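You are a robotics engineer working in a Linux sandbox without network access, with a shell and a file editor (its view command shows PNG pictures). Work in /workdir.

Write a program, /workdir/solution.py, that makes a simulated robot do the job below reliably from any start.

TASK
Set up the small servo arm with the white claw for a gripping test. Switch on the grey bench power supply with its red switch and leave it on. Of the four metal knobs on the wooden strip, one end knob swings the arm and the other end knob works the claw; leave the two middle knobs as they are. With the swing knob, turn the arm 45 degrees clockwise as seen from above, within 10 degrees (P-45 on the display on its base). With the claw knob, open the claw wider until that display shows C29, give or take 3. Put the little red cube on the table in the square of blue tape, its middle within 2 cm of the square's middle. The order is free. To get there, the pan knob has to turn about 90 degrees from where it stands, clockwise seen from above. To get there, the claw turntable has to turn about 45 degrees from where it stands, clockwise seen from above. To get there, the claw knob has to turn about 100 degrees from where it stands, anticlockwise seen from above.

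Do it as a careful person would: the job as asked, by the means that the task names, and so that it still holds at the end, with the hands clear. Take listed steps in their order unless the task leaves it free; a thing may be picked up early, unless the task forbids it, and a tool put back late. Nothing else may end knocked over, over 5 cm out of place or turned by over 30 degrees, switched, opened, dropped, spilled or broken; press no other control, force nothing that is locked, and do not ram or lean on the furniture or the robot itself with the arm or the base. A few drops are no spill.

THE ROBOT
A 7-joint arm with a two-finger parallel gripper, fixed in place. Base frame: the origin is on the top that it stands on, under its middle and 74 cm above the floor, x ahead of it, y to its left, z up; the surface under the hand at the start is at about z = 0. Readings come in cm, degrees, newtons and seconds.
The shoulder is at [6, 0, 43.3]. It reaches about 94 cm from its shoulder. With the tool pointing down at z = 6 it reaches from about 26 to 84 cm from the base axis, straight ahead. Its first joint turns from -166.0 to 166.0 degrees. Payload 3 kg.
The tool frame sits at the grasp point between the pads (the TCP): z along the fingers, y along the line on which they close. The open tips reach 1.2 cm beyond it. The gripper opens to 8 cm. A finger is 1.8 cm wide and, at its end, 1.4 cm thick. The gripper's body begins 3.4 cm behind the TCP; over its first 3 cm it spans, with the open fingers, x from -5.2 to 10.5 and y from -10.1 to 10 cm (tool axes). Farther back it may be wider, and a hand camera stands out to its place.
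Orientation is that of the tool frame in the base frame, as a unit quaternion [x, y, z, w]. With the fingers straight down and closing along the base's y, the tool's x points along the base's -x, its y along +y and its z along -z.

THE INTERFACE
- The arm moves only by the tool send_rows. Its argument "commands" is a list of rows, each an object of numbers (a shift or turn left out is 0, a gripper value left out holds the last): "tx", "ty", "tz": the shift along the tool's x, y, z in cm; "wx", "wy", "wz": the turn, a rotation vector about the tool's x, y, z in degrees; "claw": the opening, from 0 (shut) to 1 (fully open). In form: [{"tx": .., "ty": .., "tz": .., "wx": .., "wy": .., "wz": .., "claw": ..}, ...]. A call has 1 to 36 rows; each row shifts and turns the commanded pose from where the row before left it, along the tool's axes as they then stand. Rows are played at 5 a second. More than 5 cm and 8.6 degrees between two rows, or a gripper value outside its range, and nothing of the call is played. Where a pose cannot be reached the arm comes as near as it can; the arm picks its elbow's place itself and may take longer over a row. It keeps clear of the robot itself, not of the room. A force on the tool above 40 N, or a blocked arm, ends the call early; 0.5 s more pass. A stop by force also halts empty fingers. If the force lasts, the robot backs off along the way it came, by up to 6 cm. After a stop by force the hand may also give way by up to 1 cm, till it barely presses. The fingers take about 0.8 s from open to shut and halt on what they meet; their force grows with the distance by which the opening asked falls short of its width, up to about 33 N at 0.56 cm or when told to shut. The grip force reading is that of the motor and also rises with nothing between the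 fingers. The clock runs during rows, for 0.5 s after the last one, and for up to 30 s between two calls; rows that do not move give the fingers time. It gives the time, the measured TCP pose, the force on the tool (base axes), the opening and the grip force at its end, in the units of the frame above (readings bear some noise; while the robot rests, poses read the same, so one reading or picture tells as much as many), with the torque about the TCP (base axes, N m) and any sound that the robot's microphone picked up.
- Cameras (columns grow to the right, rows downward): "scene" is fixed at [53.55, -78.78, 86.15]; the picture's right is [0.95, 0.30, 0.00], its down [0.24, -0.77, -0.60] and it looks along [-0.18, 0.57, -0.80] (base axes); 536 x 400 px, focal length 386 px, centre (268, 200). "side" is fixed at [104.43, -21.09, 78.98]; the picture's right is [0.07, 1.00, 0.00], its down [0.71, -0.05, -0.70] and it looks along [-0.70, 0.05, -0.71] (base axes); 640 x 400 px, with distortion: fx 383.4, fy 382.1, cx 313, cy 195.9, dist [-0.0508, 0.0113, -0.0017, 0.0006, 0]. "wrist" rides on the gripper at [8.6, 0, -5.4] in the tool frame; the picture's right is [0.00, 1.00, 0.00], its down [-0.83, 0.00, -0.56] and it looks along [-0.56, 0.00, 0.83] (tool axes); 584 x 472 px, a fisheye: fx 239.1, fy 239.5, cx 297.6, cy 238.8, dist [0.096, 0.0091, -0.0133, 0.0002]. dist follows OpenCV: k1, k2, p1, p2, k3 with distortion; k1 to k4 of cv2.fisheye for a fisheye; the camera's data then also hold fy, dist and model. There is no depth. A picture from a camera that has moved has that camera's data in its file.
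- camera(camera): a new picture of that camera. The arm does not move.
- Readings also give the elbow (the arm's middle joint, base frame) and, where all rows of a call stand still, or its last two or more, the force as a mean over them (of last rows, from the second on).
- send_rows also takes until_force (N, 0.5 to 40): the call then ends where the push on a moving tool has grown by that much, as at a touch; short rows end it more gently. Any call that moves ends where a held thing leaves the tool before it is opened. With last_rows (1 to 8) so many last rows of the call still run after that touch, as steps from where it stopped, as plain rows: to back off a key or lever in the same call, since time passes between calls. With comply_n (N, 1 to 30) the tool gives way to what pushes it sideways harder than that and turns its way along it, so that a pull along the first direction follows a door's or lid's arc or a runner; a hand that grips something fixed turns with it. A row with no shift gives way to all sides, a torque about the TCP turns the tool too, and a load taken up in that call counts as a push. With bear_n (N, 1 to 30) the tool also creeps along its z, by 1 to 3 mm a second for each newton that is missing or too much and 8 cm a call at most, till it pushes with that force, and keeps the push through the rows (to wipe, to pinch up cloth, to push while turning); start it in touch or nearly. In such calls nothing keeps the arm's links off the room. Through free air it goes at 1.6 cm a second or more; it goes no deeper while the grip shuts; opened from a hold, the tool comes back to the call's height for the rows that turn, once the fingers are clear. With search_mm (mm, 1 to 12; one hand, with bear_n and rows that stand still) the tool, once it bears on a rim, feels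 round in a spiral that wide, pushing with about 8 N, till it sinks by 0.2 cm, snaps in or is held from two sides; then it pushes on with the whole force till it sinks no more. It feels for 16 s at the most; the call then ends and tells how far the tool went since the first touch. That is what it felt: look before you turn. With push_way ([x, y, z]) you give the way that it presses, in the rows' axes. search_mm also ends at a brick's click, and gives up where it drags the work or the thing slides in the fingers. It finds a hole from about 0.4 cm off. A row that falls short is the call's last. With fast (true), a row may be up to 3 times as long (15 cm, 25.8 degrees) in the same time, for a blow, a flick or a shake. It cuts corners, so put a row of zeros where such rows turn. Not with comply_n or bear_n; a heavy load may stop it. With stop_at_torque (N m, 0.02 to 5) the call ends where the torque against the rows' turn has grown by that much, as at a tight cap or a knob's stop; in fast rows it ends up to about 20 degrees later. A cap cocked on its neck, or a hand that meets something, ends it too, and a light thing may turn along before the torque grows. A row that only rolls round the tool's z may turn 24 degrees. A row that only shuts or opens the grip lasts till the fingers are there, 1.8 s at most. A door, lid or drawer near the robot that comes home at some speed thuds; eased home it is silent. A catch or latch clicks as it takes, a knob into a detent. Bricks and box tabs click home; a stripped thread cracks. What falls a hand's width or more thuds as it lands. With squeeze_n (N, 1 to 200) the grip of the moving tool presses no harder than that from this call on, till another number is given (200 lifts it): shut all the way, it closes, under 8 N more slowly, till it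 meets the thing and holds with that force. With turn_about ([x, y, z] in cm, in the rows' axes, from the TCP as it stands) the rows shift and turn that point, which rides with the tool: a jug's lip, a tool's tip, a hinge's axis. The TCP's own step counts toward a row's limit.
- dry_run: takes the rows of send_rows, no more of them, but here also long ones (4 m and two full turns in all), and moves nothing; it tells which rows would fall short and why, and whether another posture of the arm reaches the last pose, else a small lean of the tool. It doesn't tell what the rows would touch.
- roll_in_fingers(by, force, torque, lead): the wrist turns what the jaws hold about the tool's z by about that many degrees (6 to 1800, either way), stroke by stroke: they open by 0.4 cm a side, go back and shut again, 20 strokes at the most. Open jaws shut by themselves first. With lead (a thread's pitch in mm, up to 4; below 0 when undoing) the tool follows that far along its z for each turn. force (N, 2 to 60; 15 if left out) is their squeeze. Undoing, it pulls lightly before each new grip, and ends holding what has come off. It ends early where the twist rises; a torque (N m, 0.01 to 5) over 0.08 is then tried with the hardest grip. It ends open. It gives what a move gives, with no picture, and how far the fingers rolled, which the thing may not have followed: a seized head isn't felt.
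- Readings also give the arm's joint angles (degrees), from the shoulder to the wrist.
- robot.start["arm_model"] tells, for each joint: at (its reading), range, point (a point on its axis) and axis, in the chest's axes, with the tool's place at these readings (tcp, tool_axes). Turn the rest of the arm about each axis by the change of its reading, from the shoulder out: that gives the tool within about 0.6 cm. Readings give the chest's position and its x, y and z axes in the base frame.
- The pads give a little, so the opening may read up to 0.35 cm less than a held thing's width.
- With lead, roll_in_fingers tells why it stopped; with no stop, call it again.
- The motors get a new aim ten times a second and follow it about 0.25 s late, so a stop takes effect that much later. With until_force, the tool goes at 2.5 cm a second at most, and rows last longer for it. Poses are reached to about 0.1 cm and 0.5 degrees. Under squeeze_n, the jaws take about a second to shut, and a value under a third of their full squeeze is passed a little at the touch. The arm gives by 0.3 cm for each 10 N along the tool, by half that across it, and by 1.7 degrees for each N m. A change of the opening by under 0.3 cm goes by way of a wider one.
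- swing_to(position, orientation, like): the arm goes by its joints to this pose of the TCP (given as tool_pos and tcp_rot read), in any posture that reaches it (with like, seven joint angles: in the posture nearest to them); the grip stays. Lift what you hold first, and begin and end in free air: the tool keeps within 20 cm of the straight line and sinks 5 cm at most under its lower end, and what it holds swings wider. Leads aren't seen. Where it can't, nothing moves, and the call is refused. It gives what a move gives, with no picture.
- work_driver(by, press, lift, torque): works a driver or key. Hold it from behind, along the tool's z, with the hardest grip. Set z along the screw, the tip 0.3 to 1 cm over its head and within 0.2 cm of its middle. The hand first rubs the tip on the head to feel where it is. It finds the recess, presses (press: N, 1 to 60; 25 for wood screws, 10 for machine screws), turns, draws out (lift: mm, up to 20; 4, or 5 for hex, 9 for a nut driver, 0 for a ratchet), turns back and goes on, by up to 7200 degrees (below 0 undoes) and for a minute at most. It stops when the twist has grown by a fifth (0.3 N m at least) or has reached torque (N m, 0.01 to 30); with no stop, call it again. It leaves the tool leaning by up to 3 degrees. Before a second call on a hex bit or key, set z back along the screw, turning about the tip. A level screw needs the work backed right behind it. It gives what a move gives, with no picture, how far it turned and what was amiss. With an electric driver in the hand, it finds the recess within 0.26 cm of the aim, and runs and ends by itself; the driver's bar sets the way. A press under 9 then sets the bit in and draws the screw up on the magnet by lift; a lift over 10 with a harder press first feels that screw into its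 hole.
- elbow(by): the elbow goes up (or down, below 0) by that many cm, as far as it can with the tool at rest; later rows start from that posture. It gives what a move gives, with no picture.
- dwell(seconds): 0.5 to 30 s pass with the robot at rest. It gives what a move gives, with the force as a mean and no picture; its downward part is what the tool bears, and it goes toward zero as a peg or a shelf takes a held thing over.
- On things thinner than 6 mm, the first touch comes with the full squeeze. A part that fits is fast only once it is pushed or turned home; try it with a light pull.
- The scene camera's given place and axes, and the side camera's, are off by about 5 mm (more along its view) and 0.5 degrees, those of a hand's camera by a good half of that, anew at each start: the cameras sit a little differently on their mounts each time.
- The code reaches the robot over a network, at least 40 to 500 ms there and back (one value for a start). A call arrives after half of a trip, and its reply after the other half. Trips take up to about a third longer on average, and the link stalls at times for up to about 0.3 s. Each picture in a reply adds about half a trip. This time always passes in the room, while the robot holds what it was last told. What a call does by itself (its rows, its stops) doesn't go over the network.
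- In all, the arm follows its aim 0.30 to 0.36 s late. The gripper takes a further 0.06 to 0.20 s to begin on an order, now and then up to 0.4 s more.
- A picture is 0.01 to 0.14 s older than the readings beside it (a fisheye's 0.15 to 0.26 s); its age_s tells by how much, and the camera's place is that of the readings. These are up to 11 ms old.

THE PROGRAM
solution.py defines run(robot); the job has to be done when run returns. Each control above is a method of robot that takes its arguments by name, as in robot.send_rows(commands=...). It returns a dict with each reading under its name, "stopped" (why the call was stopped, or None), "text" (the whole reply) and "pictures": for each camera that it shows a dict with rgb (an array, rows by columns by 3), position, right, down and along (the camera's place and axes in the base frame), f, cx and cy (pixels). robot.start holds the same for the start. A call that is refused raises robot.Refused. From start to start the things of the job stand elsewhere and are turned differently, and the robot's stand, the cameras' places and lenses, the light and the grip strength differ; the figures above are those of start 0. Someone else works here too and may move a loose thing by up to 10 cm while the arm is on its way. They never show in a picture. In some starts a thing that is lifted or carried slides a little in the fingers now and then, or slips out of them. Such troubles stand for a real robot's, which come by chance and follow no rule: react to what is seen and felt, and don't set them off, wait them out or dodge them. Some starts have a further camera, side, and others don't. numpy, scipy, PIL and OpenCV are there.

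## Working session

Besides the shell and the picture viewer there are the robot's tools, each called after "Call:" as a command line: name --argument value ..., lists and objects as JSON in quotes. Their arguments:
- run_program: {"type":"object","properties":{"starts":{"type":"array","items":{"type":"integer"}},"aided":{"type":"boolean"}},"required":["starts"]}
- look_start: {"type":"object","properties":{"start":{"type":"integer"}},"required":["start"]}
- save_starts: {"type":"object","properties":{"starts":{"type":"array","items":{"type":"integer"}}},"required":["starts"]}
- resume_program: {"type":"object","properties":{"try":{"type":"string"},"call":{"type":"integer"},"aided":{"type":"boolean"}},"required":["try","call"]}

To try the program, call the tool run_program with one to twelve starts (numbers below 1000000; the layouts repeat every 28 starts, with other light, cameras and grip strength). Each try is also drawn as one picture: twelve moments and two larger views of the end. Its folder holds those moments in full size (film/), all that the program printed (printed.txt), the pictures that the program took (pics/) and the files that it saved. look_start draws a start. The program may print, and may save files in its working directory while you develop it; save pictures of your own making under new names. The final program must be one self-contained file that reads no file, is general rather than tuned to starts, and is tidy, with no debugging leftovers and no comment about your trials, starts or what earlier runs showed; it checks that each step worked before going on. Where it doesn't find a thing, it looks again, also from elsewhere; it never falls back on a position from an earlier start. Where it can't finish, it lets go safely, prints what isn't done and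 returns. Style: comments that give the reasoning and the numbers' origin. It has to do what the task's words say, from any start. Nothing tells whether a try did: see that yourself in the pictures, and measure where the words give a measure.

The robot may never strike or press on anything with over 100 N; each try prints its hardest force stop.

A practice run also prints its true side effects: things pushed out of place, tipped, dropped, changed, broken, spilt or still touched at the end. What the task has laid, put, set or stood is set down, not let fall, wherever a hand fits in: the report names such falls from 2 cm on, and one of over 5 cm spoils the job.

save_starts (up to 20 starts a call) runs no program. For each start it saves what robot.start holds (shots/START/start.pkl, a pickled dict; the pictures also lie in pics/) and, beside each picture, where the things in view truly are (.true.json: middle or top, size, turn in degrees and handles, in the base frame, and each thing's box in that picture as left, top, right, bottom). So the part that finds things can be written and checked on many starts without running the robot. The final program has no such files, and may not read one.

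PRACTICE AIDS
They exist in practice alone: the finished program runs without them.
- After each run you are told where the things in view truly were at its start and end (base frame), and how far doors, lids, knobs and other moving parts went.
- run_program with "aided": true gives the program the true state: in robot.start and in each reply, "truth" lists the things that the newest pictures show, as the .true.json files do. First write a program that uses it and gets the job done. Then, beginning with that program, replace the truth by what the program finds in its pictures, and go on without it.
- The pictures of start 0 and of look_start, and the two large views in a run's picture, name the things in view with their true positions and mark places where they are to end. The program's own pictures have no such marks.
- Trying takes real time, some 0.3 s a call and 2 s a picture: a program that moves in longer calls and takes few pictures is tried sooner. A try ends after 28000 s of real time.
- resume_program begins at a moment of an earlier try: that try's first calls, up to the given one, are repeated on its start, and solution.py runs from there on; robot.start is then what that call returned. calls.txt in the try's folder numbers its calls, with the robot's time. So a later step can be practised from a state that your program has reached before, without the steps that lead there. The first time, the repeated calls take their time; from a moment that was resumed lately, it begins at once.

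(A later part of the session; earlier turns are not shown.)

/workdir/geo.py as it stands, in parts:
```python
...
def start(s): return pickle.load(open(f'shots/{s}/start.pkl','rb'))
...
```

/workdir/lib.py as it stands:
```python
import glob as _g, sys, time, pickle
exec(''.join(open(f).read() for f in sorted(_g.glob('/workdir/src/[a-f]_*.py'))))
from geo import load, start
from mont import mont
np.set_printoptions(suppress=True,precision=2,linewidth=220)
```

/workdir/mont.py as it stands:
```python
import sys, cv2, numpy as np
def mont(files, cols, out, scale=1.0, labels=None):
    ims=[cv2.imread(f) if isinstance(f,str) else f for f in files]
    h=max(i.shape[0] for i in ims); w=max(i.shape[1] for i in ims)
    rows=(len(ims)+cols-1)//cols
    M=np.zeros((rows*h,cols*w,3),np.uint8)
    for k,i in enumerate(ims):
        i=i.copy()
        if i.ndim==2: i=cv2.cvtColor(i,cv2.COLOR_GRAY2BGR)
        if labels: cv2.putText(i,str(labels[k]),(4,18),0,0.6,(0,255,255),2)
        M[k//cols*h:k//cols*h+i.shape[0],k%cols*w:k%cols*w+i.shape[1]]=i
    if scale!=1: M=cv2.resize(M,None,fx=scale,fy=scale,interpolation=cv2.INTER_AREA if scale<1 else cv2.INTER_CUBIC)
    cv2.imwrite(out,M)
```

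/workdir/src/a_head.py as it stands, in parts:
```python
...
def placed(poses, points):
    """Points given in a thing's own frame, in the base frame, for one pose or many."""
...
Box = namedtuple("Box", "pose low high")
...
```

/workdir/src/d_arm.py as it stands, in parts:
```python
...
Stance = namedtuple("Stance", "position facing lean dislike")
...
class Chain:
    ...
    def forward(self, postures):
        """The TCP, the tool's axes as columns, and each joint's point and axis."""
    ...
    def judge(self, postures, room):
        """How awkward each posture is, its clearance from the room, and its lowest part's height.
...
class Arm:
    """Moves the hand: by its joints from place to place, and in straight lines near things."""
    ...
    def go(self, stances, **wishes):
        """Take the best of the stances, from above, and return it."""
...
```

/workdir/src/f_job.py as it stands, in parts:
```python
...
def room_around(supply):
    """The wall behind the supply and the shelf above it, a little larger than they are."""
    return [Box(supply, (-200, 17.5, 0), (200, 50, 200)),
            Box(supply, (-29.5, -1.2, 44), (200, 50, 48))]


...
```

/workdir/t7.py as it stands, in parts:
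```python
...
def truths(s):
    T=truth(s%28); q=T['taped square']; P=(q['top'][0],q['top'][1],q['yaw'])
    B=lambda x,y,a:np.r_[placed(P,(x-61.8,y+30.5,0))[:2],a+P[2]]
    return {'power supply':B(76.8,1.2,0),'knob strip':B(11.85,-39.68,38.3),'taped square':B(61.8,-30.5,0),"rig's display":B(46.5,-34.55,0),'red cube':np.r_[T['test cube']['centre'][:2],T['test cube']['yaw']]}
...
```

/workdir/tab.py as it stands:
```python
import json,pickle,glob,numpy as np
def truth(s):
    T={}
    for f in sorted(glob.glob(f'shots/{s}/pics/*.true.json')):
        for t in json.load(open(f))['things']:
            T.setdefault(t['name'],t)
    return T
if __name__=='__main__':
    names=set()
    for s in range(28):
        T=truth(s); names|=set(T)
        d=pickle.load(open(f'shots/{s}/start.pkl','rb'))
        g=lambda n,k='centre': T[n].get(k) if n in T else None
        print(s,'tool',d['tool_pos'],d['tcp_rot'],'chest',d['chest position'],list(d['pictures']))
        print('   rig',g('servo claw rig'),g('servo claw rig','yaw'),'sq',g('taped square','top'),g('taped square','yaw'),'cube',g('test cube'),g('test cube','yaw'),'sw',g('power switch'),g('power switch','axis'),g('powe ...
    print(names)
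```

Call:
run_program --starts '[31,34,38,42]'

```text
start 31: the program ran to its end; ended at 382 s after 215 calls; force stops 1, the hardest at 40 N; side effects: none; picture: runs/009_start31/film.png
truly, at the start (base frame, cm): power switch middle [76.8, 1.2, 8.1], turned to -12.0 degrees (shut -12.0, open 12.0); pan knob middle [8.1, -42.6, 2.9], turned to 0.0 degrees (shut -150.0, open 150.0); claw turntable middle [46.5, -30.9, 7.5], turned to -0.0 degrees (shut -75.0, open 75.0); claw knob middle [15.6, -36.7, 2.9], turned to 0.0 degrees (shut -150.0, open 150.0); test cube middle [60.3, -10.2, 0.8], turned 21.0 degrees; taped square top [61.8, -30.5, 0.0], turned 0.0 degrees; white test lead middle [48.9, -12.1, 2.2]; green test lead middle [46.0, -16.9, 2.3]; claw boom middle [51.2, -31.4, 8.6], turned to -0.0 degrees (shut -25.0, open 50.0); claw thumb middle [60.4, -28.5, 8.8], turned to 17.5 degrees (shut 0.0, open 35.0); claw wrist middle [56.5, -31.1, 7.5], turned to 0.0 degrees (shut -75.0, open 75.0); servo lead rig plug middle [41.3, -28.4, 2.2], turned 0.0 degrees; claw finger middle [60.4, -32.5, 8.8], turned to 17.5 degrees (shut 0.0, open 35.0); servo claw rig middle [46.5, -30.5, 2.5], turned 0.0 degrees; servo lead middle [19.8, -25.7, 2.0]; flux remover bottle middle [57.4, 12.8, 58.2], turned 10.0 degrees
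truly, at the end (base frame, cm): power switch middle [76.8, 1.2, 8.1], turned to 12.0 degrees (shut -12.0, open 12.0); pan knob middle [7.9, -42.7, 2.9], turned to -90.1 degrees (shut -150.0, open 150.0); claw turntable middle [46.2, -30.8, 7.5], turned to -44.4 degrees (shut -75.0, open 75.0); test cube middle [61.9, -30.6, 0.8], turned -120.0 degrees; taped square top [61.8, -30.5, 0.0], turned 0.0 degrees; claw thumb middle [58.0, -38.2, 8.8], turned to 28.8 degrees (shut 0.0, open 35.0); claw wrist middle [53.2, -37.9, 7.5], turned to 0.0 degrees (shut -75.0, open 75.0); claw boom middle [49.2, -34.4, 8.6], turned to -0.0 degrees (shut -25.0, open 50.0); claw finger middle [54.4, -41.9, 8.8], turned to 28.8 degrees (shut 0.0, open 35.0); servo claw rig middle [46.5, -30.5, 2.5], turned 0.0 degrees; small bolt middle [79.3, -23.3, 0.7], turned 160.0 degrees; servo lead rig plug middle [41.3, -28.4, 2.2], turned 0.0 degrees; small bolt middle [79.9, -21.9, 0.7], turned -160.0 degrees; green test lead middle [46.0, -16.9, 2.3]; small bolt middle [79.6, -20.7, 0.7], turned 24.0 degrees; screw dish middle [81.0, -22.0, 1.3], turned 0.0 degrees
truly, parts that move: power switch turns from -12 (shut) to 12 (open) degrees: -12 at the start, -12 to 12 on the way, 12 at the end; pan knob turns from -150 (shut) to 150 (open) degrees: 0 at the start, -90.2 to 1.7 on the way, -90.1 at the end; claw turntable turns from -75 (shut) to 75 (open) degrees: -0 at the start, -44.4 to -0 on the way, -44.4 at the end; claw knob turns from -150 (shut) to 150 (open) degrees: 0 at the start, -1.3 to 107.7 on the way, 107.6 at the end; claw boom turns from -25 (shut) to 50 (open) degrees: -0 at the start, -0 to -0 on the way, -0 at the end; claw thumb turns from 0 (shut) to 35 (open) degrees: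 17.5 at the start, 17.5 to 28.8 on the way, 28.8 at the end; claw wrist turns from -75 (shut) to 75 (open) degrees: 0 at the start, 0 to 0 on the way, 0 at the end; claw finger turns from 0 (shut) to 35 (open) degrees: 17.5 at the start, 17.5 to 28.8 on the way, 28.8 at the end
Setback: the arm was stopped on its way (the arm was blocked; the commanded pose is now the measured one).
Done: the supply is on, the display shows P-44 and C29, and the cube is in the square.

start 34: the program ran to its end; ended at 1230 s after 668 calls; force stops 0; side effects: none; picture: runs/009_start34/film.png
truly, at the start (base frame, cm): power switch middle [-1.2, 66.8, 8.1], turned to -12.0 degrees (shut -12.0, open 12.0); pan knob middle [42.6, -1.9, 2.9], turned to 0.0 degrees (shut -150.0, open 150.0); claw turntable middle [30.9, 36.5, 7.5], turned to -0.0 degrees (shut -75.0, open 75.0); claw knob middle [36.7, 5.6, 2.9], turned to 0.0 degrees (shut -150.0, open 150.0); test cube middle [41.5, 47.8, 0.8], turned -174.0 degrees; taped square top [30.5, 51.8, 0.0], turned 90.0 degrees; claw boom middle [31.4, 41.2, 8.6], turned to -0.0 degrees (shut -25.0, open 50.0); claw wrist middle [31.1, 46.5, 7.5], turned to 0.0 degrees (shut -75.0, open 75.0); claw finger middle [32.5, 50.4, 8.8], turned to 17.5 degrees (shut 0.0, open 35.0); servo claw rig middle [30.5, 36.5, 2.5], turned 90.0 degrees; servo lead rig plug middle [28.4, 31.3, 2.2], turned 90.0 degrees; claw thumb middle [28.5, 50.4, 8.8], turned to 17.5 degrees (shut 0.0, open 35.0); green test lead middle [16.9, 36.0, 2.3]; servo lead middle [25.7, 9.8, 2.0]; tilt knob middle [38.7, 3.1, 2.9], turned to -50.0 degrees (shut -150.0, open 150.0); white test lead middle [12.1, 38.9, 2.2]
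truly, at the end (base frame, cm): pan knob middle [42.8, -2.3, 2.9], turned to -91.1 degrees (shut -150.0, open 150.0); claw turntable middle [30.8, 36.2, 7.5], turned to -45.2 degrees (shut -75.0, open 75.0); claw knob middle [37.1, 5.3, 2.9], turned to 93.8 degrees (shut -150.0, open 150.0); test cube middle [30.7, 52.1, 0.8], turned -137.0 degrees; taped square top [30.5, 51.8, 0.0], turned 90.0 degrees; claw thumb middle [38.3, 47.9, 8.8], turned to 28.8 degrees (shut 0.0, open 35.0); claw wrist middle [38.0, 43.1, 7.5], turned to 0.1 degrees (shut -75.0, open 75.0); claw boom middle [34.5, 39.1, 8.6], turned to -0.1 degrees (shut -25.0, open 50.0); claw finger middle [42.0, 44.2, 8.8], turned to 28.8 degrees (shut 0.0, open 35.0); servo claw rig middle [30.5, 36.5, 2.5], turned 90.0 degrees; small bolt middle [23.3, 69.3, 0.7], turned -110.0 degrees; small bolt middle [21.9, 69.9, 0.7], turned -70.0 degrees; servo lead rig plug middle [28.4, 31.3, 2.2], turned 90.0 degrees; green test lead middle [16.9, 36.0, 2.3]; small bolt middle [20.7, 69.6, 0.7], turned 114.0 degrees; small bolt middle [23.9, 71.5, 0.7], turned 98.0 degrees
truly, parts that move: power switch turns from -12 (shut) to 12 (open) degrees: -12 at the start, -12 to 12 on the way, 12 at the end; pan knob turns from -150 (shut) to 150 (open) degrees: 0 at the start, -91.1 to 100.8 on the way, -91.1 at the end; claw turntable turns from -75 (shut) to 75 (open) degrees: -0 at the start, -45.3 to 51 on the way, -45.2 at the end; claw knob turns from -150 (shut) to 150 (open) degrees: 0 at the start, 0 to 93.8 on the way, 93.8 at the end; claw boom turns from -25 (shut) to 50 (open) degrees: -0 at the start, -0.1 to -0 on the way, -0.1 at the end; claw wrist turns from -75 (shut) to 75 (open) degrees: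 0 at the start, 0 to 0.1 on the way, 0.1 at the end; claw finger turns from 0 (shut) to 35 (open) degrees: 17.5 at the start, 17.5 to 28.8 on the way, 28.8 at the end; claw thumb turns from 0 (shut) to 35 (open) degrees: 17.5 at the start, 17.5 to 28.8 on the way, 28.8 at the end
Setback: the display stays at P-33.
Setback: the display stays at P-31.
Setback: the cube is not where it was seen.
Done: the supply is on, the display shows P-45 and C29, and the cube is in the square.

start 38: the program ran to its end; ended at 337 s after 158 calls; force stops 0; side effects: none; picture: runs/009_start38/film.png
truly, at the start (base frame, cm): power switch middle [76.8, 1.2, 8.1], turned to -12.0 degrees (shut -12.0, open 12.0); claw turntable middle [46.5, -30.9, 7.5], turned to -0.0 degrees (shut -75.0, open 75.0); test cube middle [74.2, -30.9, 0.8], turned 122.0 degrees; taped square top [61.8, -30.5, 0.0], turned 0.0 degrees; white test lead middle [48.9, -12.1, 2.2]; green test lead middle [46.0, -16.9, 2.3]; claw boom middle [51.2, -31.4, 8.6], turned to -0.0 degrees (shut -25.0, open 50.0); claw thumb middle [60.4, -28.5, 8.8], turned to 17.5 degrees (shut 0.0, open 35.0); flux remover bottle middle [57.4, 12.8, 58.2], turned 10.0 degrees; claw wrist middle [56.5, -31.1, 7.5], turned to 0.0 degrees (shut -75.0, open 75.0); claw finger middle [60.4, -32.5, 8.8], turned to 17.5 degrees (shut 0.0, open 35.0); parts jar middle [74.0, 11.0, 50.5], turned 0.0 degrees; servo claw rig middle [46.5, -30.5, 2.5], turned 0.0 degrees; banana plug middle [76.0, 7.0, 9.1], turned 0.0 degrees; jar lid middle [74.0, 11.0, 53.7], turned 0.0 degrees; flux remover bottle trigger middle [54.4, 12.3, 65.0], turned to -0.0 degrees (shut 0.0, open 20.0)
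truly, at the end (base frame, cm): power switch middle [76.8, 1.2, 8.1], turned to 12.0 degrees (shut -12.0, open 12.0); claw turntable middle [46.2, -30.8, 7.5], turned to -44.4 degrees (shut -75.0, open 75.0); test cube middle [62.0, -30.4, 0.8], turned 60.0 degrees; taped square top [61.8, -30.5, 0.0], turned 0.0 degrees; claw thumb middle [58.0, -38.2, 8.8], turned to 29.1 degrees (shut 0.0, open 35.0); claw wrist middle [53.2, -37.9, 7.5], turned to 0.0 degrees (shut -75.0, open 75.0); claw boom middle [49.2, -34.4, 8.6], turned to -0.0 degrees (shut -25.0, open 50.0); claw finger middle [54.4, -41.9, 8.8], turned to 29.1 degrees (shut 0.0, open 35.0); servo claw rig middle [46.5, -30.5, 2.5], turned 0.0 degrees; small bolt middle [79.3, -23.3, 0.7], turned 160.0 degrees; servo lead rig plug middle [41.3, -28.4, 2.2], turned 0.0 degrees; green test lead middle [46.0, -16.9, 2.3]; small bolt middle [79.9, -21.9, 0.7], turned -160.0 degrees; small bolt middle [79.6, -20.7, 0.7], turned 24.0 degrees; screw dish middle [81.0, -22.0, 1.3], turned 0.0 degrees; small bolt middle [81.5, -23.9, 0.7], turned 8.0 degrees
truly, parts that move: power switch turns from -12 (shut) to 12 (open) degrees: -12 at the start, -12 to 12 on the way, 12 at the end; claw turntable turns from -75 (shut) to 75 (open) degrees: -0 at the start, -44.4 to -0 on the way, -44.4 at the end; claw boom turns from -25 (shut) to 50 (open) degrees: -0 at the start, -0 to -0 on the way, -0 at the end; claw thumb turns from 0 (shut) to 35 (open) degrees: 17.5 at the start, 17.5 to 29.1 on the way, 29.1 at the end; claw wrist turns from -75 (shut) to 75 (open) degrees: 0 at the start, 0 to 0 on the way, 0 at the end; claw finger turns from 0 (shut) to 35 (open) degrees: 17.5 at the start, 17.5 to 29.1 on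 the way, 29.1 at the end; flux remover bottle trigger turns from 0 (shut) to 20 (open) degrees: -0 at the start, -0 to -0 on the way, -0 at the end; voltage dial turns from 0 (shut) to 270 (open) degrees: 112.5 at the start, 112.5 to 112.5 on the way, 112.5 at the end
Done: the supply is on, the display shows P-44 and C29, and the cube is in the square.

start 42: the program ran to its end; ended at 362 s after 187 calls; force stops 0; side effects: none; picture: runs/009_start42/film.png
truly, at the start (base frame, cm): power switch middle [76.8, 1.2, 8.1], turned to -12.0 degrees (shut -12.0, open 12.0); pan knob middle [8.1, -42.6, 2.9], turned to 0.0 degrees (shut -150.0, open 150.0); claw turntable middle [46.5, -30.9, 7.5], turned to -0.0 degrees (shut -75.0, open 75.0); claw knob middle [15.6, -36.7, 2.9], turned to 0.0 degrees (shut -150.0, open 150.0); test cube middle [69.2, -15.3, 0.8], turned 117.0 degrees; taped square top [61.8, -30.5, 0.0], turned 0.0 degrees; claw boom middle [51.2, -31.4, 8.6], turned to -0.0 degrees (shut -25.0, open 50.0); servo lead rig plug middle [41.3, -28.4, 2.2], turned 0.0 degrees; tilt knob middle [13.1, -38.7, 2.9], turned to -50.0 degrees (shut -150.0, open 150.0); servo claw rig middle [46.5, -30.5, 2.5], turned 0.0 degrees; roll knob middle [10.6, -40.6, 2.9], turned to -0.0 degrees (shut -150.0, open 150.0); servo lead middle [19.8, -25.7, 2.0]; knob board middle [11.3, -37.8, 2.0], turned 38.0 degrees; crocodile clip middle [11.2, -29.2, 5.3], turned -52.0 degrees; claw wrist middle [56.5, -31.1, 7.5], turned to 0.0 degrees (shut -75.0, open 75.0); tilt wire middle [7.0, -30.1, 6.1]
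truly, at the end (base frame, cm): power switch middle [76.8, 1.2, 8.1], turned to 12.0 degrees (shut -12.0, open 12.0); claw turntable middle [46.2, -30.8, 7.5], turned to -44.8 degrees (shut -75.0, open 75.0); test cube middle [62.0, -30.4, 0.8], turned -30.0 degrees; taped square top [61.8, -30.5, 0.0], turned 0.0 degrees; claw thumb middle [58.0, -38.2, 8.8], turned to 29.0 degrees (shut 0.0, open 35.0); claw wrist middle [53.2, -38.0, 7.5], turned to 0.0 degrees (shut -75.0, open 75.0); claw boom middle [49.1, -34.4, 8.6], turned to -0.0 degrees (shut -25.0, open 50.0); claw finger middle [54.3, -41.9, 8.8], turned to 29.0 degrees (shut 0.0, open 35.0); servo claw rig middle [46.5, -30.5, 2.5], turned 0.0 degrees; small bolt middle [79.3, -23.3, 0.7], turned 160.0 degrees; servo lead rig plug middle [41.3, -28.4, 2.2], turned 0.0 degrees; small bolt middle [79.9, -21.9, 0.7], turned -160.0 degrees; green test lead middle [46.0, -16.9, 2.3]; small bolt middle [79.6, -20.7, 0.7], turned 24.0 degrees; screw dish middle [81.0, -22.0, 1.3], turned 0.0 degrees; small bolt middle [81.5, -23.9, 0.7], turned 8.0 degrees
truly, parts that move: power switch turns from -12 (shut) to 12 (open) degrees: -12 at the start, -12 to 12 on the way, 12 at the end; pan knob turns from -150 (shut) to 150 (open) degrees: 0 at the start, -89.7 to 0 on the way, -89.6 at the end; claw turntable turns from -75 (shut) to 75 (open) degrees: -0 at the start, -44.8 to -0 on the way, -44.8 at the end; claw knob turns from -150 (shut) to 150 (open) degrees: 0 at the start, 0 to 98.1 on the way, 98.1 at the end; claw boom turns from -25 (shut) to 50 (open) degrees: -0 at the start, -0 to -0 on the way, -0 at the end; tilt knob turns from -150 (shut) to 150 (open) degrees: -50 at the start, -50 to -50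 on the way, -50 at the end; roll knob turns from -150 (shut) to 150 (open) degrees: -0 at the start, -0 to -0 on the way, -0 at the end; claw wrist turns from -75 (shut) to 75 (open) degrees: 0 at the start, 0 to 0 on the way, 0 at the end
Setback: the hand was stopped on its way (stopped in row 9: the arm was blocked; the commanded pose is now the measured one).
Done: the supply is on, the display shows P-45 and C29, and the cube is in the square.
```

```bash
cd /workdir; grep -n -B14 -A22 '!!' runs/009_start31/trace.txt | cut -c1-200 | head -80
```

```text
1-  matches power supply 3 0.96[77.11  0.46 -1.75] 0.77[76.89  1.83  0.75] 0.75[76.88  0.85 -0.25]
2:!! swing Unfinished('the arm was stopped on its way (the arm was blocked; the commanded pose is now the measured one)')
3:!! go Unfinished('the arm was stopped on its way (the arm was blocked; the commanded pose is now the measured one)')
4:!! switch_on Unfinished('the arm was stopped on its way (the arm was blocked; the commanded pose is now the measured one)')
5-  matches power supply 3 0.95[76.89  0.37 -0.5 ] 0.78[76.89  1.83  0.75] 0.77[77.05  0.87  0.25]
6-      swing True [-23.  13.  -1. 130.   1.  40. -46.] dq 2.7 [ 54.21 -21.06  25.47]
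7-      swing True [-26.  26.   7. 115.   2.  43. -76.] dq 0.3 [ 61.79 -19.46  21.93]
8-      swing True [-30.  46.  19.  92.   2.  46. -98.] dq 0.4 [ 73.71 -13.6   18.02]
9-    go [ 73.77 -13.6   18.  ] -100 -15 0
10-  matches power supply 1 0.97[76.94  1.22 -0.75]
11-  lit 0.00
12-        fingers (0,) -> 0.1
13-      swing True [-43.  65.  49.  83. -34.  53. -81.] dq 2.0 [76.87 -3.83 16.01]
14-    go [76.88 -3.78 16.  ] -91 -17 0
15-  matches power supply 1 1.00[76.79  1.14  0.  ]
16-      swing True [-41.  75.  54.  81. -47.  52. -72.] dq 0.7 [76.85  2.28 11.22]
17-        feel [76.72  2.43  9.69] err [-0.07  0.14  0.49] [-40.  75.  53.  80. -47.  51. -72.] [6.16] stopped in row 9: the force on the tool passed its limit at 40 N (the readings are from after th
18-        feel [76.76  2.51 11.19] err [0.04 0.08 0.  ] [-41.  74.  54.  81. -46.  52. -72.] [4.82] 
19-      swing True [-47.  70.  57.  82. -44.  57. -77.] dq 1.4 [76.85 -3.74 16.02]
20-      swing True [-46.  53.  40.  91. -22.  48. -84.] dq 1.0 [ 73.76 -12.83  17.98]
21-    go [ 73.79 -12.86  18.  ] -100 -15 0
22-        fingers (8.0,) -> 8.0
23-  lit 0.65
24-on; mount [ 0.11  0.27 -0.46] 0.92
25-  matches rig's display 3 1.41[ 46.56 -35.36  -2.  ] 1.23[ 46.49 -34.18  -1.25] 0.81[ 92.6  -17.48 189.75]
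26-      swing True [-51.  45.  30.  97.  -8.  49. -52.] dq 0.2 [ 66.22 -25.08  18.32]
```

```bash
cd /workdir && grep -n -B14 -A22 '!!' runs/009_start42/trace.txt | cut -c1-200 | head -70
```

```text
20-  matches rig's display 3 1.49[ 46.33 -34.41  -0.5 ] 0.83[ 93.07 -17.17   9.  ] 0.83[ 93.1  -17.15   9.  ]
21-      swing True [-50.  42.  21. 100.   9.  49. -14.] dq 1.5 [ 63.24 -28.21  17.49]
22-      swing True [-54.  39.  14. 104.  20.  48.   6.] dq 1.1 [ 55.73 -36.84  16.58]
23-      swing True [-63.  32.   4. 117.  34.  50.  40.] dq 1.8 [ 39.22 -43.25  15.97]
24-    go [ 39.24 -43.22  16.  ] 54 30 0
25-  matches rig's display 1 1.47[ 46.37 -34.79  -0.5 ]
26-      swing True [-60.  32.   1. 116.  35.  51.  39.] dq 1.1 [ 39.3 -43.6  16. ]
27-        feel [ 39.15 -43.66   4.01] err [-0.13 -0.06 -0.13] [-62.  49.   3. 108.  38.  43.  33.] [12.21] 
28-    go [ 39.28 -43.6    4.14] 54 30 0
29-  matches rig's display 1 1.37[ 46.31 -34.76  -0.75]
30-  text P0T0R0C18 0.96 lead 0.07
31-values {'P': 0, 'T': 0, 'R': 0, 'C': 18} True
32-  matches knob strip 3 0.34[-51.78  49.93  37.  ] 0.34[-51.78  49.93  37.  ] 0.34[-30.58  71.42 251.25]
33-        feel [ 39.24 -43.53  16.02] err [0.1  0.12 0.02] [-60.  32.   1. 116.  36.  51.  39.] [12.21] 
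34:!! go NoWay('the hand has no free way there')
35:!! go NoWay('the hand has no free way there')
36-      swing True [-51.  12.   8. 142.  24.  31.  12.] dq 0.8 [ 40.81 -30.68  20.93]
37-      swing True [-43.  -9.  15. 168.  13.  11. -14.] dq 1.1 [ 37.51 -18.95  23.96]
38-    go [ 37.47 -18.98  24.  ] 153 -10 0
39-  matches knob strip 3 0.55[ 11.92 -39.3   39.5 ] 0.55[ 11.93 -39.31  39.5 ] 0.55[ 11.93 -39.29  39.5 ]
40-      swing True [ -74.    3.   17.  161.   -4.   13. -104.] dq 12.4 [ 27.79 -32.26  20.18]
41-      swing True [-107.   14.   21.  153.  -22.   14. -195.] dq 1.9 [ 12.54 -40.07  16.  ]
42-        feel [ 12.57 -40.17  12.91] err [ 0.01 -0.1  -0.09] [-100.   20.   14.  151.  -27.   10. -191.] [12.21] 
43-    go [ 12.56 -40.07  13.  ] -50 0 0
44-  matches knob strip 1 0.99[ 11.77 -39.52  39.  ] 0.99[ 11.77 -39.53  39.  ] 0.99[ 11.77 -39.52  39.  ]
45-        feel [ 12.64 -40.23  16.09] err [ 0.06 -0.08  0.09] [-106.   14.   21.  153.  -20.   14. -196.] [12.21] 
46-      swing True [-122.   15.   38.  157.  -38.   15.  -99.] dq 2.2 [ 15.51 -36.47  16.01]
47-        feel [ 15.5  -36.6   11.89] err [ 0.   -0.1  -0.11] [-108.   22.   21.  153.  -52.   10.  -88.] [12.21] 
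48-    go [ 15.5 -36.5  12. ] -129 0 15
49-  matches knob strip 1 0.89[ 11.99 -39.6   38.5 ] 0.89[ 11.99 -39.61  38.5 ] 0.89[ 12.   -39.61  38.5 ]
50-        fingers (1.6,) -> 1.6
51-        feel [ 15.46 -36.47   6.1 ] err [-0.04  0.03  0.1 ] [-93.  34.   5. 145. -68.   3. -72.] [12.21] 
52-        feel [ 15.56 -36.57   6.02] err [ 0.06 -0.07  0.02] [-93.  34.   5. 145. -68.   3. -72.] [12.21] 
53-        feel [ 15.54 -36.48   6.01] err [0.04 0.02 0.01] [-93.  34.   5. 145. -68.   3. -72.] [12.21] 
54-        feel [ 15.42 -36.38   3.94] err [-0.08  0.12 -0.06] [-87.  38.  -1. 142. -73.  -1. -66.] [12.21] 
55-        feel [ 15.45 -36.55   3.94] err [-0.05 -0.05 -0.06] [-88.  38.  -0. 142. -72.  -0. -67.] [12.21] 
56-        feel [ 15.57 -36.53   4.11] err [ 0.07 -0.03  0.11] [-86.  38.  -2. 142. -74.  -1. -65.] [12.21] 
57-        feel [ 15.47 -36.44   4.07] err [-0.03  0.06  0.07] [-88.  38.  -0. 142. -72.  -0. -67.] [12.21] 
--
126-  matches red cube 1 0.97[ 69.43 -15.19  27.12]
127-        fingers (3.4,) -> 3.39
128-        feel [ 69.54 -15.28   3.6 ] err [ 0.11 -0.09  0.06] [-26.  56.  12. 100.  -7.  18. -44.] [9.04] 
129-        feel [ 69.38 -15.08   3.58] err [-0.05  0.11  0.04] [-26.  56.  12. 101.  -7.  17. -44.] [9.02] 
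130-        feel [ 69.52 -15.18   3.47] err [ 0.09  0.01 -0.07] [-26.  56.  12. 100.  -7.  18. -44.] [8.96] 
131-        feel [ 69.42 -15.19   3.58] err [-0.01 -0.    0.04] [-26.  56.  12. 100.  -7.  18. -44.] [8.96] 
132-        feel [ 69.41 -15.12   1.57] err [-0.02  0.07  0.03] [-26.  59.  11.  99.  -7.  17. -44.] [8.56] 
133-        fingers (0, 15) -> 1.55
134-picked Stance(position=array([ 69.43, -15.19,   1.54]), facing=np.float64(210.0), lean=-10, dislike=np.float64(26.944657818578897)) 1.55
135-  route [[69.4, -15.2, 5.0, 210.0, -10.0], [65.6, -22.9, 5.0, 210.0, -10.0], [65.6, -22.9, 5.0, 59.9, -10.0], [61.8, -30.7, 5.0, 59.9, -10.0]]
136-        feel [ 69.29 -15.07   4.92] err [-0.14  0.12 -0.12] [-27.  54.  12. 102.  -6.  18. -44.] [9.18] 
137-        feel [ 65.61 -23.15   5.17] err [-0.02 -0.23  0.13] [-36.  53.  14. 105.  -7.  18. -52.] [12.21] 
138-        feel [ 65.79 -22.82   4.97] err [ 0.16  0.1  -0.07] [ -7.  53. -12. 106.  18.  14.  14.] [3.32] 
139-        feel [ 65.69 -23.5    5.21] err [ 0.06 -0.58  0.17] [  5.  57. -24. 102.  27.  24.  49.] [-1.46] stopped in row 9: the arm was blocked; the commanded pose is now the measured one
140:!! carry_cube Unfinished('the hand was stopped on its way (stopped in row 9: the arm was blocked; the commanded pose is now the measured one)')
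141-        feel [ 65.71 -23.92   3.84] err [ 0.03 -0.38  2.94] [  4.  59. -23. 100.  28.  23.  49.] [-1.52] stopped in row 9: the arm was blocked (forearm on something outside); the commanded pose is
142-        fingers (3.4,) -> 3.34
143-        feel [ 65.76 -23.87  15.91] err [ 0.1   0.06 -0.09] [ 10.  44. -31. 108.  23.  31.  51.] [2.38] 
144-        fingers (8.0,) -> 7.97
145-      swing True [  3.  40. -29. 107.  22.  31.  55.] dq 0.1 [ 65.86 -29.03  19.75]
146-      swing True [-11.  38. -15. 105.  14.  35.  44.] dq 0.1 [ 65.36 -27.55  17.89]
147-      swing True [-13.  39.  -9. 105.   9.  36.  33.] dq 1.4 [ 65.65 -23.54  15.97]
148-    go [ 65.69 -23.5   16.  ] 120 0 0
149-  matches red cube 1 0.73[ 65.42 -23.46 101.5 ]
150-pan -45
151-      swing True [-18.  38.  -4. 106.   4.  36.  54.] dq 0.8 [ 65.38 -23.45  15.97]
152-        feel [ 65.4  -23.45   9.09] err [-0.02  0.01  0.09] [-19.  47.  -3. 103.   4.  30.  54.] [9.46] 
153-    go [ 65.42 -23.46   9.  ] 102 0 0
154-  matches red cube 1 0.89[ 65.31 -23.31   5.75]
155-        fingers (3.4,) -> 3.37
156-        feel [ 65.45 -23.28   3.39] err [ 0.14  0.03 -0.01] [-19.  55.  -2.  99.   5.  26.  54.] [8.1] 
```

```bash
cd /workdir && grep -E '^(knob|values|!!|pan|picked|carried|on)|roll|text' runs/009_start34/trace.txt | cut -c1-200 | head -120
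```

```text
on; mount [-0.25  0.06  0.06] 0.91
  text P0T0R0C18 0.94 lead 0.08
values {'P': 0, 'T': 0, 'R': 0, 'C': 18} True
    roll -96 0.53 [36.53  5.52  3.99] [ 79.  52. -42. 149. 109.  34. -15.] 
knob 4.8 96
  text P0T0R0C29 0.94 lead 0.10
values {'P': 0, 'T': 0, 'R': 0, 'C': 29} True
    roll 90 0.4 [42.46 -1.56  4.03] [ 45.  44. -30. 142.  94.  20.  82.] 
knob -4.8 -90
  text P-34T0R0C29 0.92 lead 0.08
values {'P': -34, 'T': 0, 'R': 0, 'C': 29} True
    roll 22 0.38 [42.62 -1.66  4.  ] [ 38.  42. -23. 141.  92.  15.  78.] 
knob -4.8 -22
  text P-32T0R0C29 0.91 lead 0.08
values {'P': -32, 'T': 0, 'R': 0, 'C': 29} True
    roll 26 0.38 [42.61 -1.62  4.11] [ 45.  44. -30. 142.  95.  21.  80.] 
knob -4.8 -26
  text P-32T0R0C29 0.92 lead 0.08
values {'P': -32, 'T': 0, 'R': 0, 'C': 29} True
    roll 26 0.38 [42.54 -1.74  3.95] [ 47.  45. -31. 142.  95.  22.  82.] 
knob -4.8 -26
  text P-34T0R0C29 0.91 lead 0.09
values {'P': -34, 'T': 0, 'R': 0, 'C': 29} True
    roll 22 0.39 [42.58 -1.78  3.97] [ 38.  42. -24. 141.  93.  16.  78.] 
knob -4.8 -22
  text P-33T0R0C29 0.91 lead 0.07
values {'P': -33, 'T': 0, 'R': 0, 'C': 29} True
    roll 24 0.38 [42.65 -1.81  3.98] [ 43.  44. -28. 141.  94.  19.  80.] 
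knob -4.8 -24
  text P-33T0R0C29 0.91 lead 0.09
values {'P': -33, 'T': 0, 'R': 0, 'C': 29} True
    roll 24 0.42 [42.62 -1.99  4.02] [ 43.  44. -28. 141.  93.  20.  81.] 
knob -4.8 -24
  text P-33T0R0C29 0.91 lead 0.09
values {'P': -33, 'T': 0, 'R': 0, 'C': 29} True
    roll 24 0.39 [42.63 -2.06  3.96] [ 43.  44. -29. 141.  94.  19.  80.] 
knob -4.8 -24
  text P-32T0R0C29 0.92 lead 0.08
values {'P': -32, 'T': 0, 'R': 0, 'C': 29} True
    roll 26 0.39 [42.74 -2.11  4.02] [ 51.  47. -36. 141.  96.  26.  83.] 
knob -4.8 -26
  text P-32T0R0C29 0.92 lead 0.07
values {'P': -32, 'T': 0, 'R': 0, 'C': 29} True
    roll 26 0.42 [42.75 -2.22  4.08] [ 44.  44. -30. 141.  95.  21.  81.] 
knob -4.8 -26
  text P-31T0R0C29 0.91 lead 0.07
values {'P': -31, 'T': 0, 'R': 0, 'C': 29} True
    roll 28 0.52 [42.74 -2.24  4.06] [ 31.  40. -18. 141.  90.  12.  67.] 
knob -4.8 -28
  text P-45T0R0C29 0.92 lead 0.08
values {'P': -45, 'T': 0, 'R': 0, 'C': 29} True
!! go NoWay('the hand has no free way there')
!! go NoWay('the hand has no free way there')
!! go NoWay('the hand has no free way there')
!! go NoWay('the hand has no free way there')
pan 50
    roll -105 0.47 [42.78 -2.3   4.05] [ 35.  41. -22. 141.  91.  15. -29.] 
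knob -4.8 105
  text P14T0R0C29 0.93 lead 0.10
values {'P': 14, 'T': 0, 'R': 0, 'C': 29} True
    roll -72 0.55 [42.8  -2.27  4.06] [ 33.  41. -20. 141.  90.  13.   3.] 
knob -4.8 72
  text P51T0R0C29 0.93 lead 0.10
values {'P': 51, 'T': 0, 'R': 0, 'C': 29} True
pan 51
!! pick_cube Unfinished('the cube is not where it was seen')
pan 51
picked Stance(position=array([44.09, 38.18,  1.4 ]), facing=np.float64(10.375), lean=0, dislike=np.float64(0.0)) 1.57
carried [30.58 51.95  2.36] 1.57
  text P51T0R0C29 0.93 lead 0.10
values {'P': 51, 'T': 0, 'R': 0, 'C': 29} True
    roll 105 0.5 [42.77 -2.27  3.96] [ 32.  41. -20. 141.  89.  13.  78.] 
knob -4.8 -105
  text P-1T0R0C29 0.93 lead 0.07
values {'P': -1, 'T': 0, 'R': 0, 'C': 29} True
    roll 88 0.54 [42.8  -2.34  4.08] [ 29.  40. -17. 141.  89.  11.  69.] 
knob -4.8 -88
  text P-45T0R0C29 0.90 lead 0.09
values {'P': -45, 'T': 0, 'R': 0, 'C': 29} True
  text P-45T0R0C29 0.91 lead 0.09
values {'P': -45, 'T': 0, 'R': 0, 'C': 29} True
```

```bash
cd /workdir && head -12 runs/009_start31/calls.txt; ls runs/009_start31/film runs/009_start31/pics | head -40; grep -h "passed its limit\|stopped in row" runs/009_start*/trace.txt | cut -c1-420
```

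```text
1 1.4 s dwell
2 1.4 s camera
3 1.6 s camera
4 1.7 s camera
5 3.7 s swing_to
6 4.9 s dwell
7 4.9 s camera
8 5.2 s camera
9 5.3 s camera
10 7.4 s swing_to
11 9.1 s swing_to
12 10.6 s swing_to
runs/009_start31/film:
00_0s.png
01_17s.png
02_40s.png
03_57s.png
04_83s.png
05_110s.png
06_141s.png
07_177s.png
08_230s.png
09_273s.png
10_320s.png
11_382s.png

runs/009_start31/pics:
000_scene.json
000_scene.png
000_side.json
000_side.png
000_wrist.json
000_wrist.png
002_wrist.json
002_wrist.png
003_scene.json
003_scene.png
004_side.json
004_side.png
007_wrist.json
007_wrist.png
008_scene.json
008_scene.png
009_side.json
009_side.png
015_wrist.json
015_wrist.png
020_wrist.json
020_wrist.png
030_wrist.json
030_wrist.png
032_wrist.json
        feel [76.72  2.43  9.69] err [-0.07  0.14  0.49] [-40.  75.  53.  80. -47.  51. -72.] [6.16] stopped in row 9: the force on the tool passed its limit at 40 N (the readings are from after the stop); the commanded pose is now the measured one
        feel [ 61.9  -30.69   1.4 ] err [ 0.06 -0.01  0.5 ] [-24.  58.  -4.  97.   8.  25.  86.] [9.39] stopped in row 7: the force on the tool changed by as much as was asked; the commanded pose now lies on the row's line, as far along as the tool got
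        feel [-2.52 66.91  9.67] err [-0.13 -0.03  0.47] [ 51.  70.  51.  92. -47.  44. -65.] [6.09] stopped in row 9: the force on the tool changed by as much as was asked; the commanded pose now lies on the row's line, as far along as the tool got
        feel [30.58 52.    1.34] err [-0.01  0.04  0.44] [  60.   52.    3.  112.   -9.   16. -152.] [14.32] stopped in row 6: the force on the tool changed by as much as was asked; the commanded pose now lies on the row's line, as far along as the tool got
        feel [76.97  2.41  9.79] err [0.04 0.   0.59] [-40.  76.  53.  80. -46.  52. -73.] [6.04] stopped in row 8: the force on the tool changed by as much as was asked; the commanded pose now lies on the row's line, as far along as the tool got
        feel [ 61.76 -30.68   1.53] err [-0.04 -0.06  0.63] [-25.  58.  -4.  97.   8.  26.  86.] [9.34] stopped in row 6: the force on the tool changed by as much as was asked; the commanded pose now lies on the row's line, as far along as the tool got
        feel [76.97  2.45  9.67] err [0.01 0.03 0.47] [-40.  76.  53.  80. -46.  51. -74.] [6.23] stopped in row 9: the force on the tool changed by as much as was asked; the commanded pose now lies on the row's line, as far along as the tool got
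        feel [ 65.69 -23.5    5.21] err [ 0.06 -0.58  0.17] [  5.  57. -24. 102.  27.  24.  49.] [-1.46] stopped in row 9: the arm was blocked; the commanded pose is now the measured one
!! carry_cube Unfinished('the hand was stopped on its way (stopped in row 9: the arm was blocked; the commanded pose is now the measured one)')
        feel [ 65.71 -23.92   3.84] err [ 0.03 -0.38  2.94] [  4.  59. -23. 100.  28.  23.  49.] [-1.52] stopped in row 9: the arm was blocked (forearm on something outside); the commanded pose is now the measured one
        feel [ 61.87 -30.62   1.41] err [0.03 0.03 0.51] [-18.  58. -10.  97.  18.  26.  80.] [7.25] stopped in row 6: the force on the tool changed by as much as was asked; the commanded pose now lies on the row's line, as far along as the tool got
```

View /workdir/runs/009_start31/film.png

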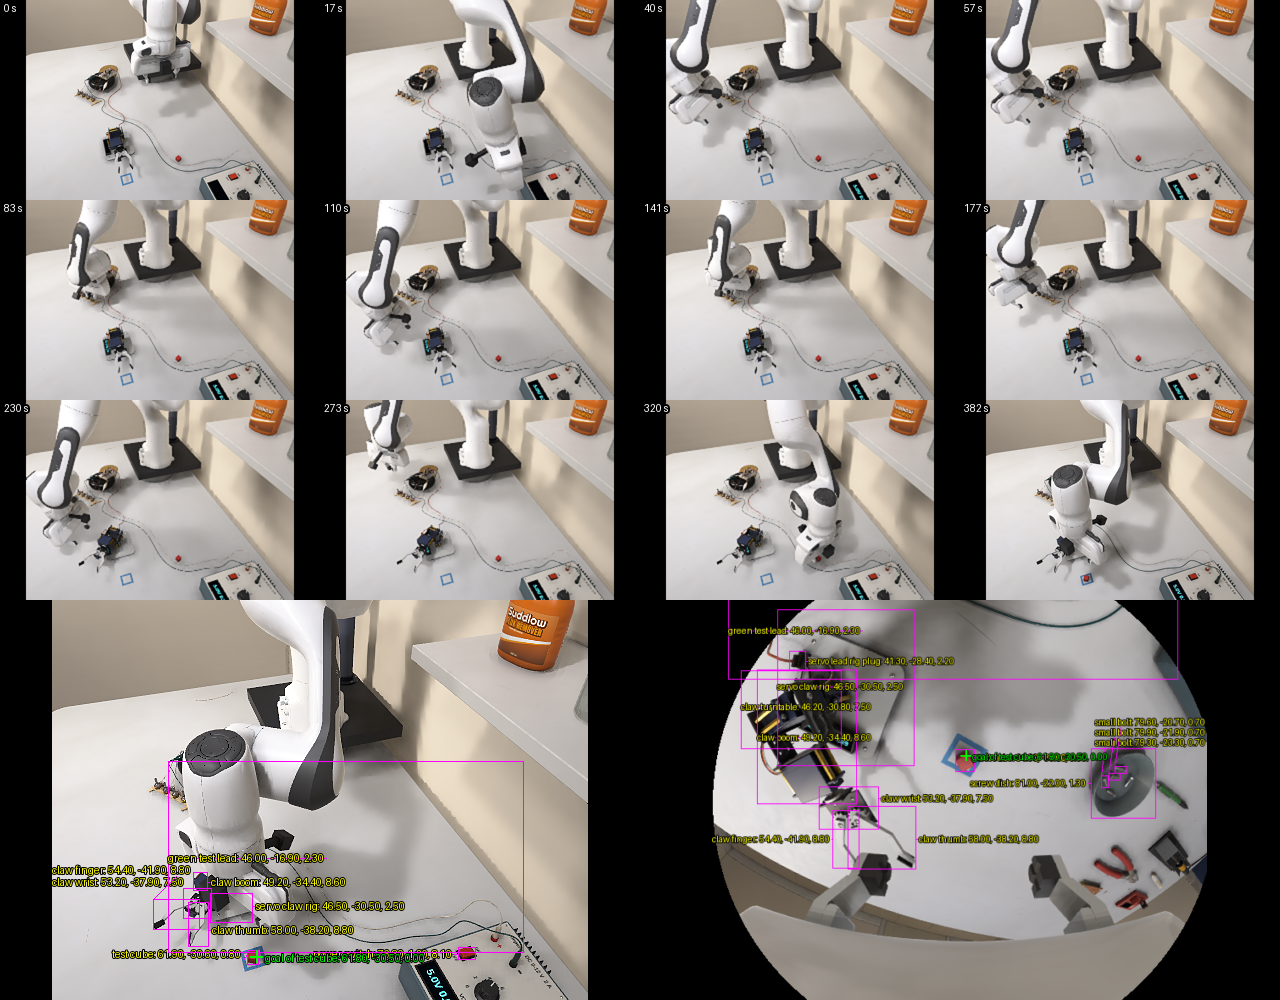

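```bash
cd /workdir && python3 - <<'E'
import cv2,numpy as np,json
p='runs/009_start31/pics/'
a=[cv2.imread(p+n) for n in ('004_side.png','009_side.png','003_scene.png','008_scene.png')]
top=np.hstack(a[:2]); bot=np.hstack(a[2:]); bot=np.pad(bot,((0,0),(0,top.shape[1]-bot.shape[1]),(0,0)))
cv2.imwrite('v/a.png',np.vstack([top,bot]))
print(open(p+'007_wrist.json').read()[:600])
E
cat > t18.py <<'E'
from lib import *
from t7 import truths
import json
class Fake:
    class Refused(Exception): pass
    def __init__(s,d): s.start=d; s.log=[]
    def swing_to(s,position,orientation,like):
        s.log.append(np.array(like)); return dict(tool_pos=position,tcp_rot=orientation,width=8,stopped=None,**{'joint angles':like})
d=start(3); sp=np.array([77.11,0.46,-1.75]); r=Fake(d); a=Arm(r); a.room=room_around(sp)
t=truths(3)['power supply']
true=[Box(t,(-28.9,-0.2,45),(200,50,47)),Box(t,(-200,18,0),(200,50,200))]
r.log=[a.posture]
a.go([Stance(placed(sp,(-3,-14,18)),sp[2]-100,-15,0)])
L=np.array(r.log); print(L.round(), a.chain.forward(L)[0].round(1))
for x,y in zip(L,L[1:]): print(a.chain.judge(np.linspace(x,y,12),true)[1], a.chain.judge(np.linspace(x,y,12),a.room)[1])
print(a.chain.low,a.chain.high)
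E
python3 t18.py
```

```text
{"position": [43.89, -16.31, 32.95], "right": [-0.3237, 0.9461, 0.0084], "down": [0.7873, 0.2643, 0.557], "along": [0.5248, 0.187, -0.8305], "f": 239.1, "cx": 297.6, "cy": 238.8, "fy": 239.5, "dist": [0.096, 0.0091, -0.0133, 0.0002], "model": "fisheye", "age_s": 0.186}
[[  8. -24.   2. 162.   1.  42.   9.]
 [ -9. -16. -13. 166.  -1.  41. -41.]
 [-16.   2.  -8. 137.  -5.  41. -40.]
 [-24.  19.  -3. 109.  -8.  42. -38.]
 [-27.  45.  15.  92.   6.  45. -98.]] [[ 40.6   6.1  31.8]
 [ 34.8 -10.   24.9]
 [ 50.8 -20.9  30.6]
 [ 64.3 -31.   34.7]
 [ 73.7 -13.4  18. ]]
[ 2.32  2.16  2.07  2.09  2.37  3.    4.03  5.31  6.74  8.23  9.78 10.17] [ 2.18  1.96  1.83  1.74  1.77  2.34  3.31  4.51  5.84  7.33  8.92 10.54]
[10.17 10.25 10.36 10.49 10.64 10.41 10.06  9.99 10.18 10.63 11.18 11.77] [10.54 10.42 10.4  10.52  9.8   9.13  8.74  8.66  8.9   9.37  9.92 10.5 ]
[11.77 12.21 12.21 12.21 12.21 12.21 12.21 12.21 12.21 12.21 12.21 12.21] [10.5  11.12 11.77 12.44 13.13 13.14 13.14 13.14 13.14 13.14 13.14 13.14]
[12.21 12.21 12.21 12.21 12.21 12.21 12.21 12.21 11.8  11.13 10.55 10.05] [13.14 13.14 13.14 13.14 13.14 12.96 12.11 11.32 10.6   9.97  9.44  8.93]
[-164.  -99. -164.    6. -164.  -33. -209.] [164.  99. 164. 174. 164. 179. 119.]
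```

View /workdir/v/a.png

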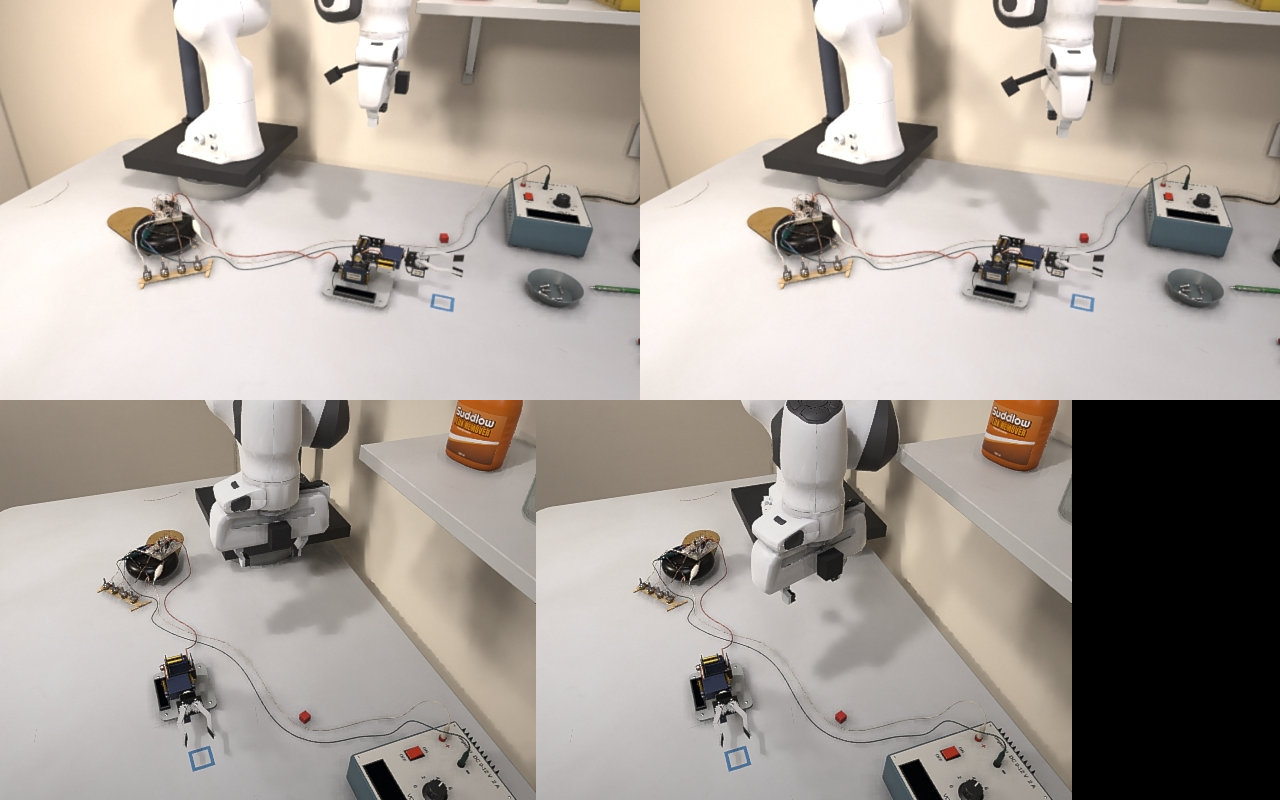

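Call:
save_starts --starts '[31]'

```text
shots/31: start.pkl, pics/000_scene.true.json, pics/000_wrist.true.json, pics/000_side.true.json
```

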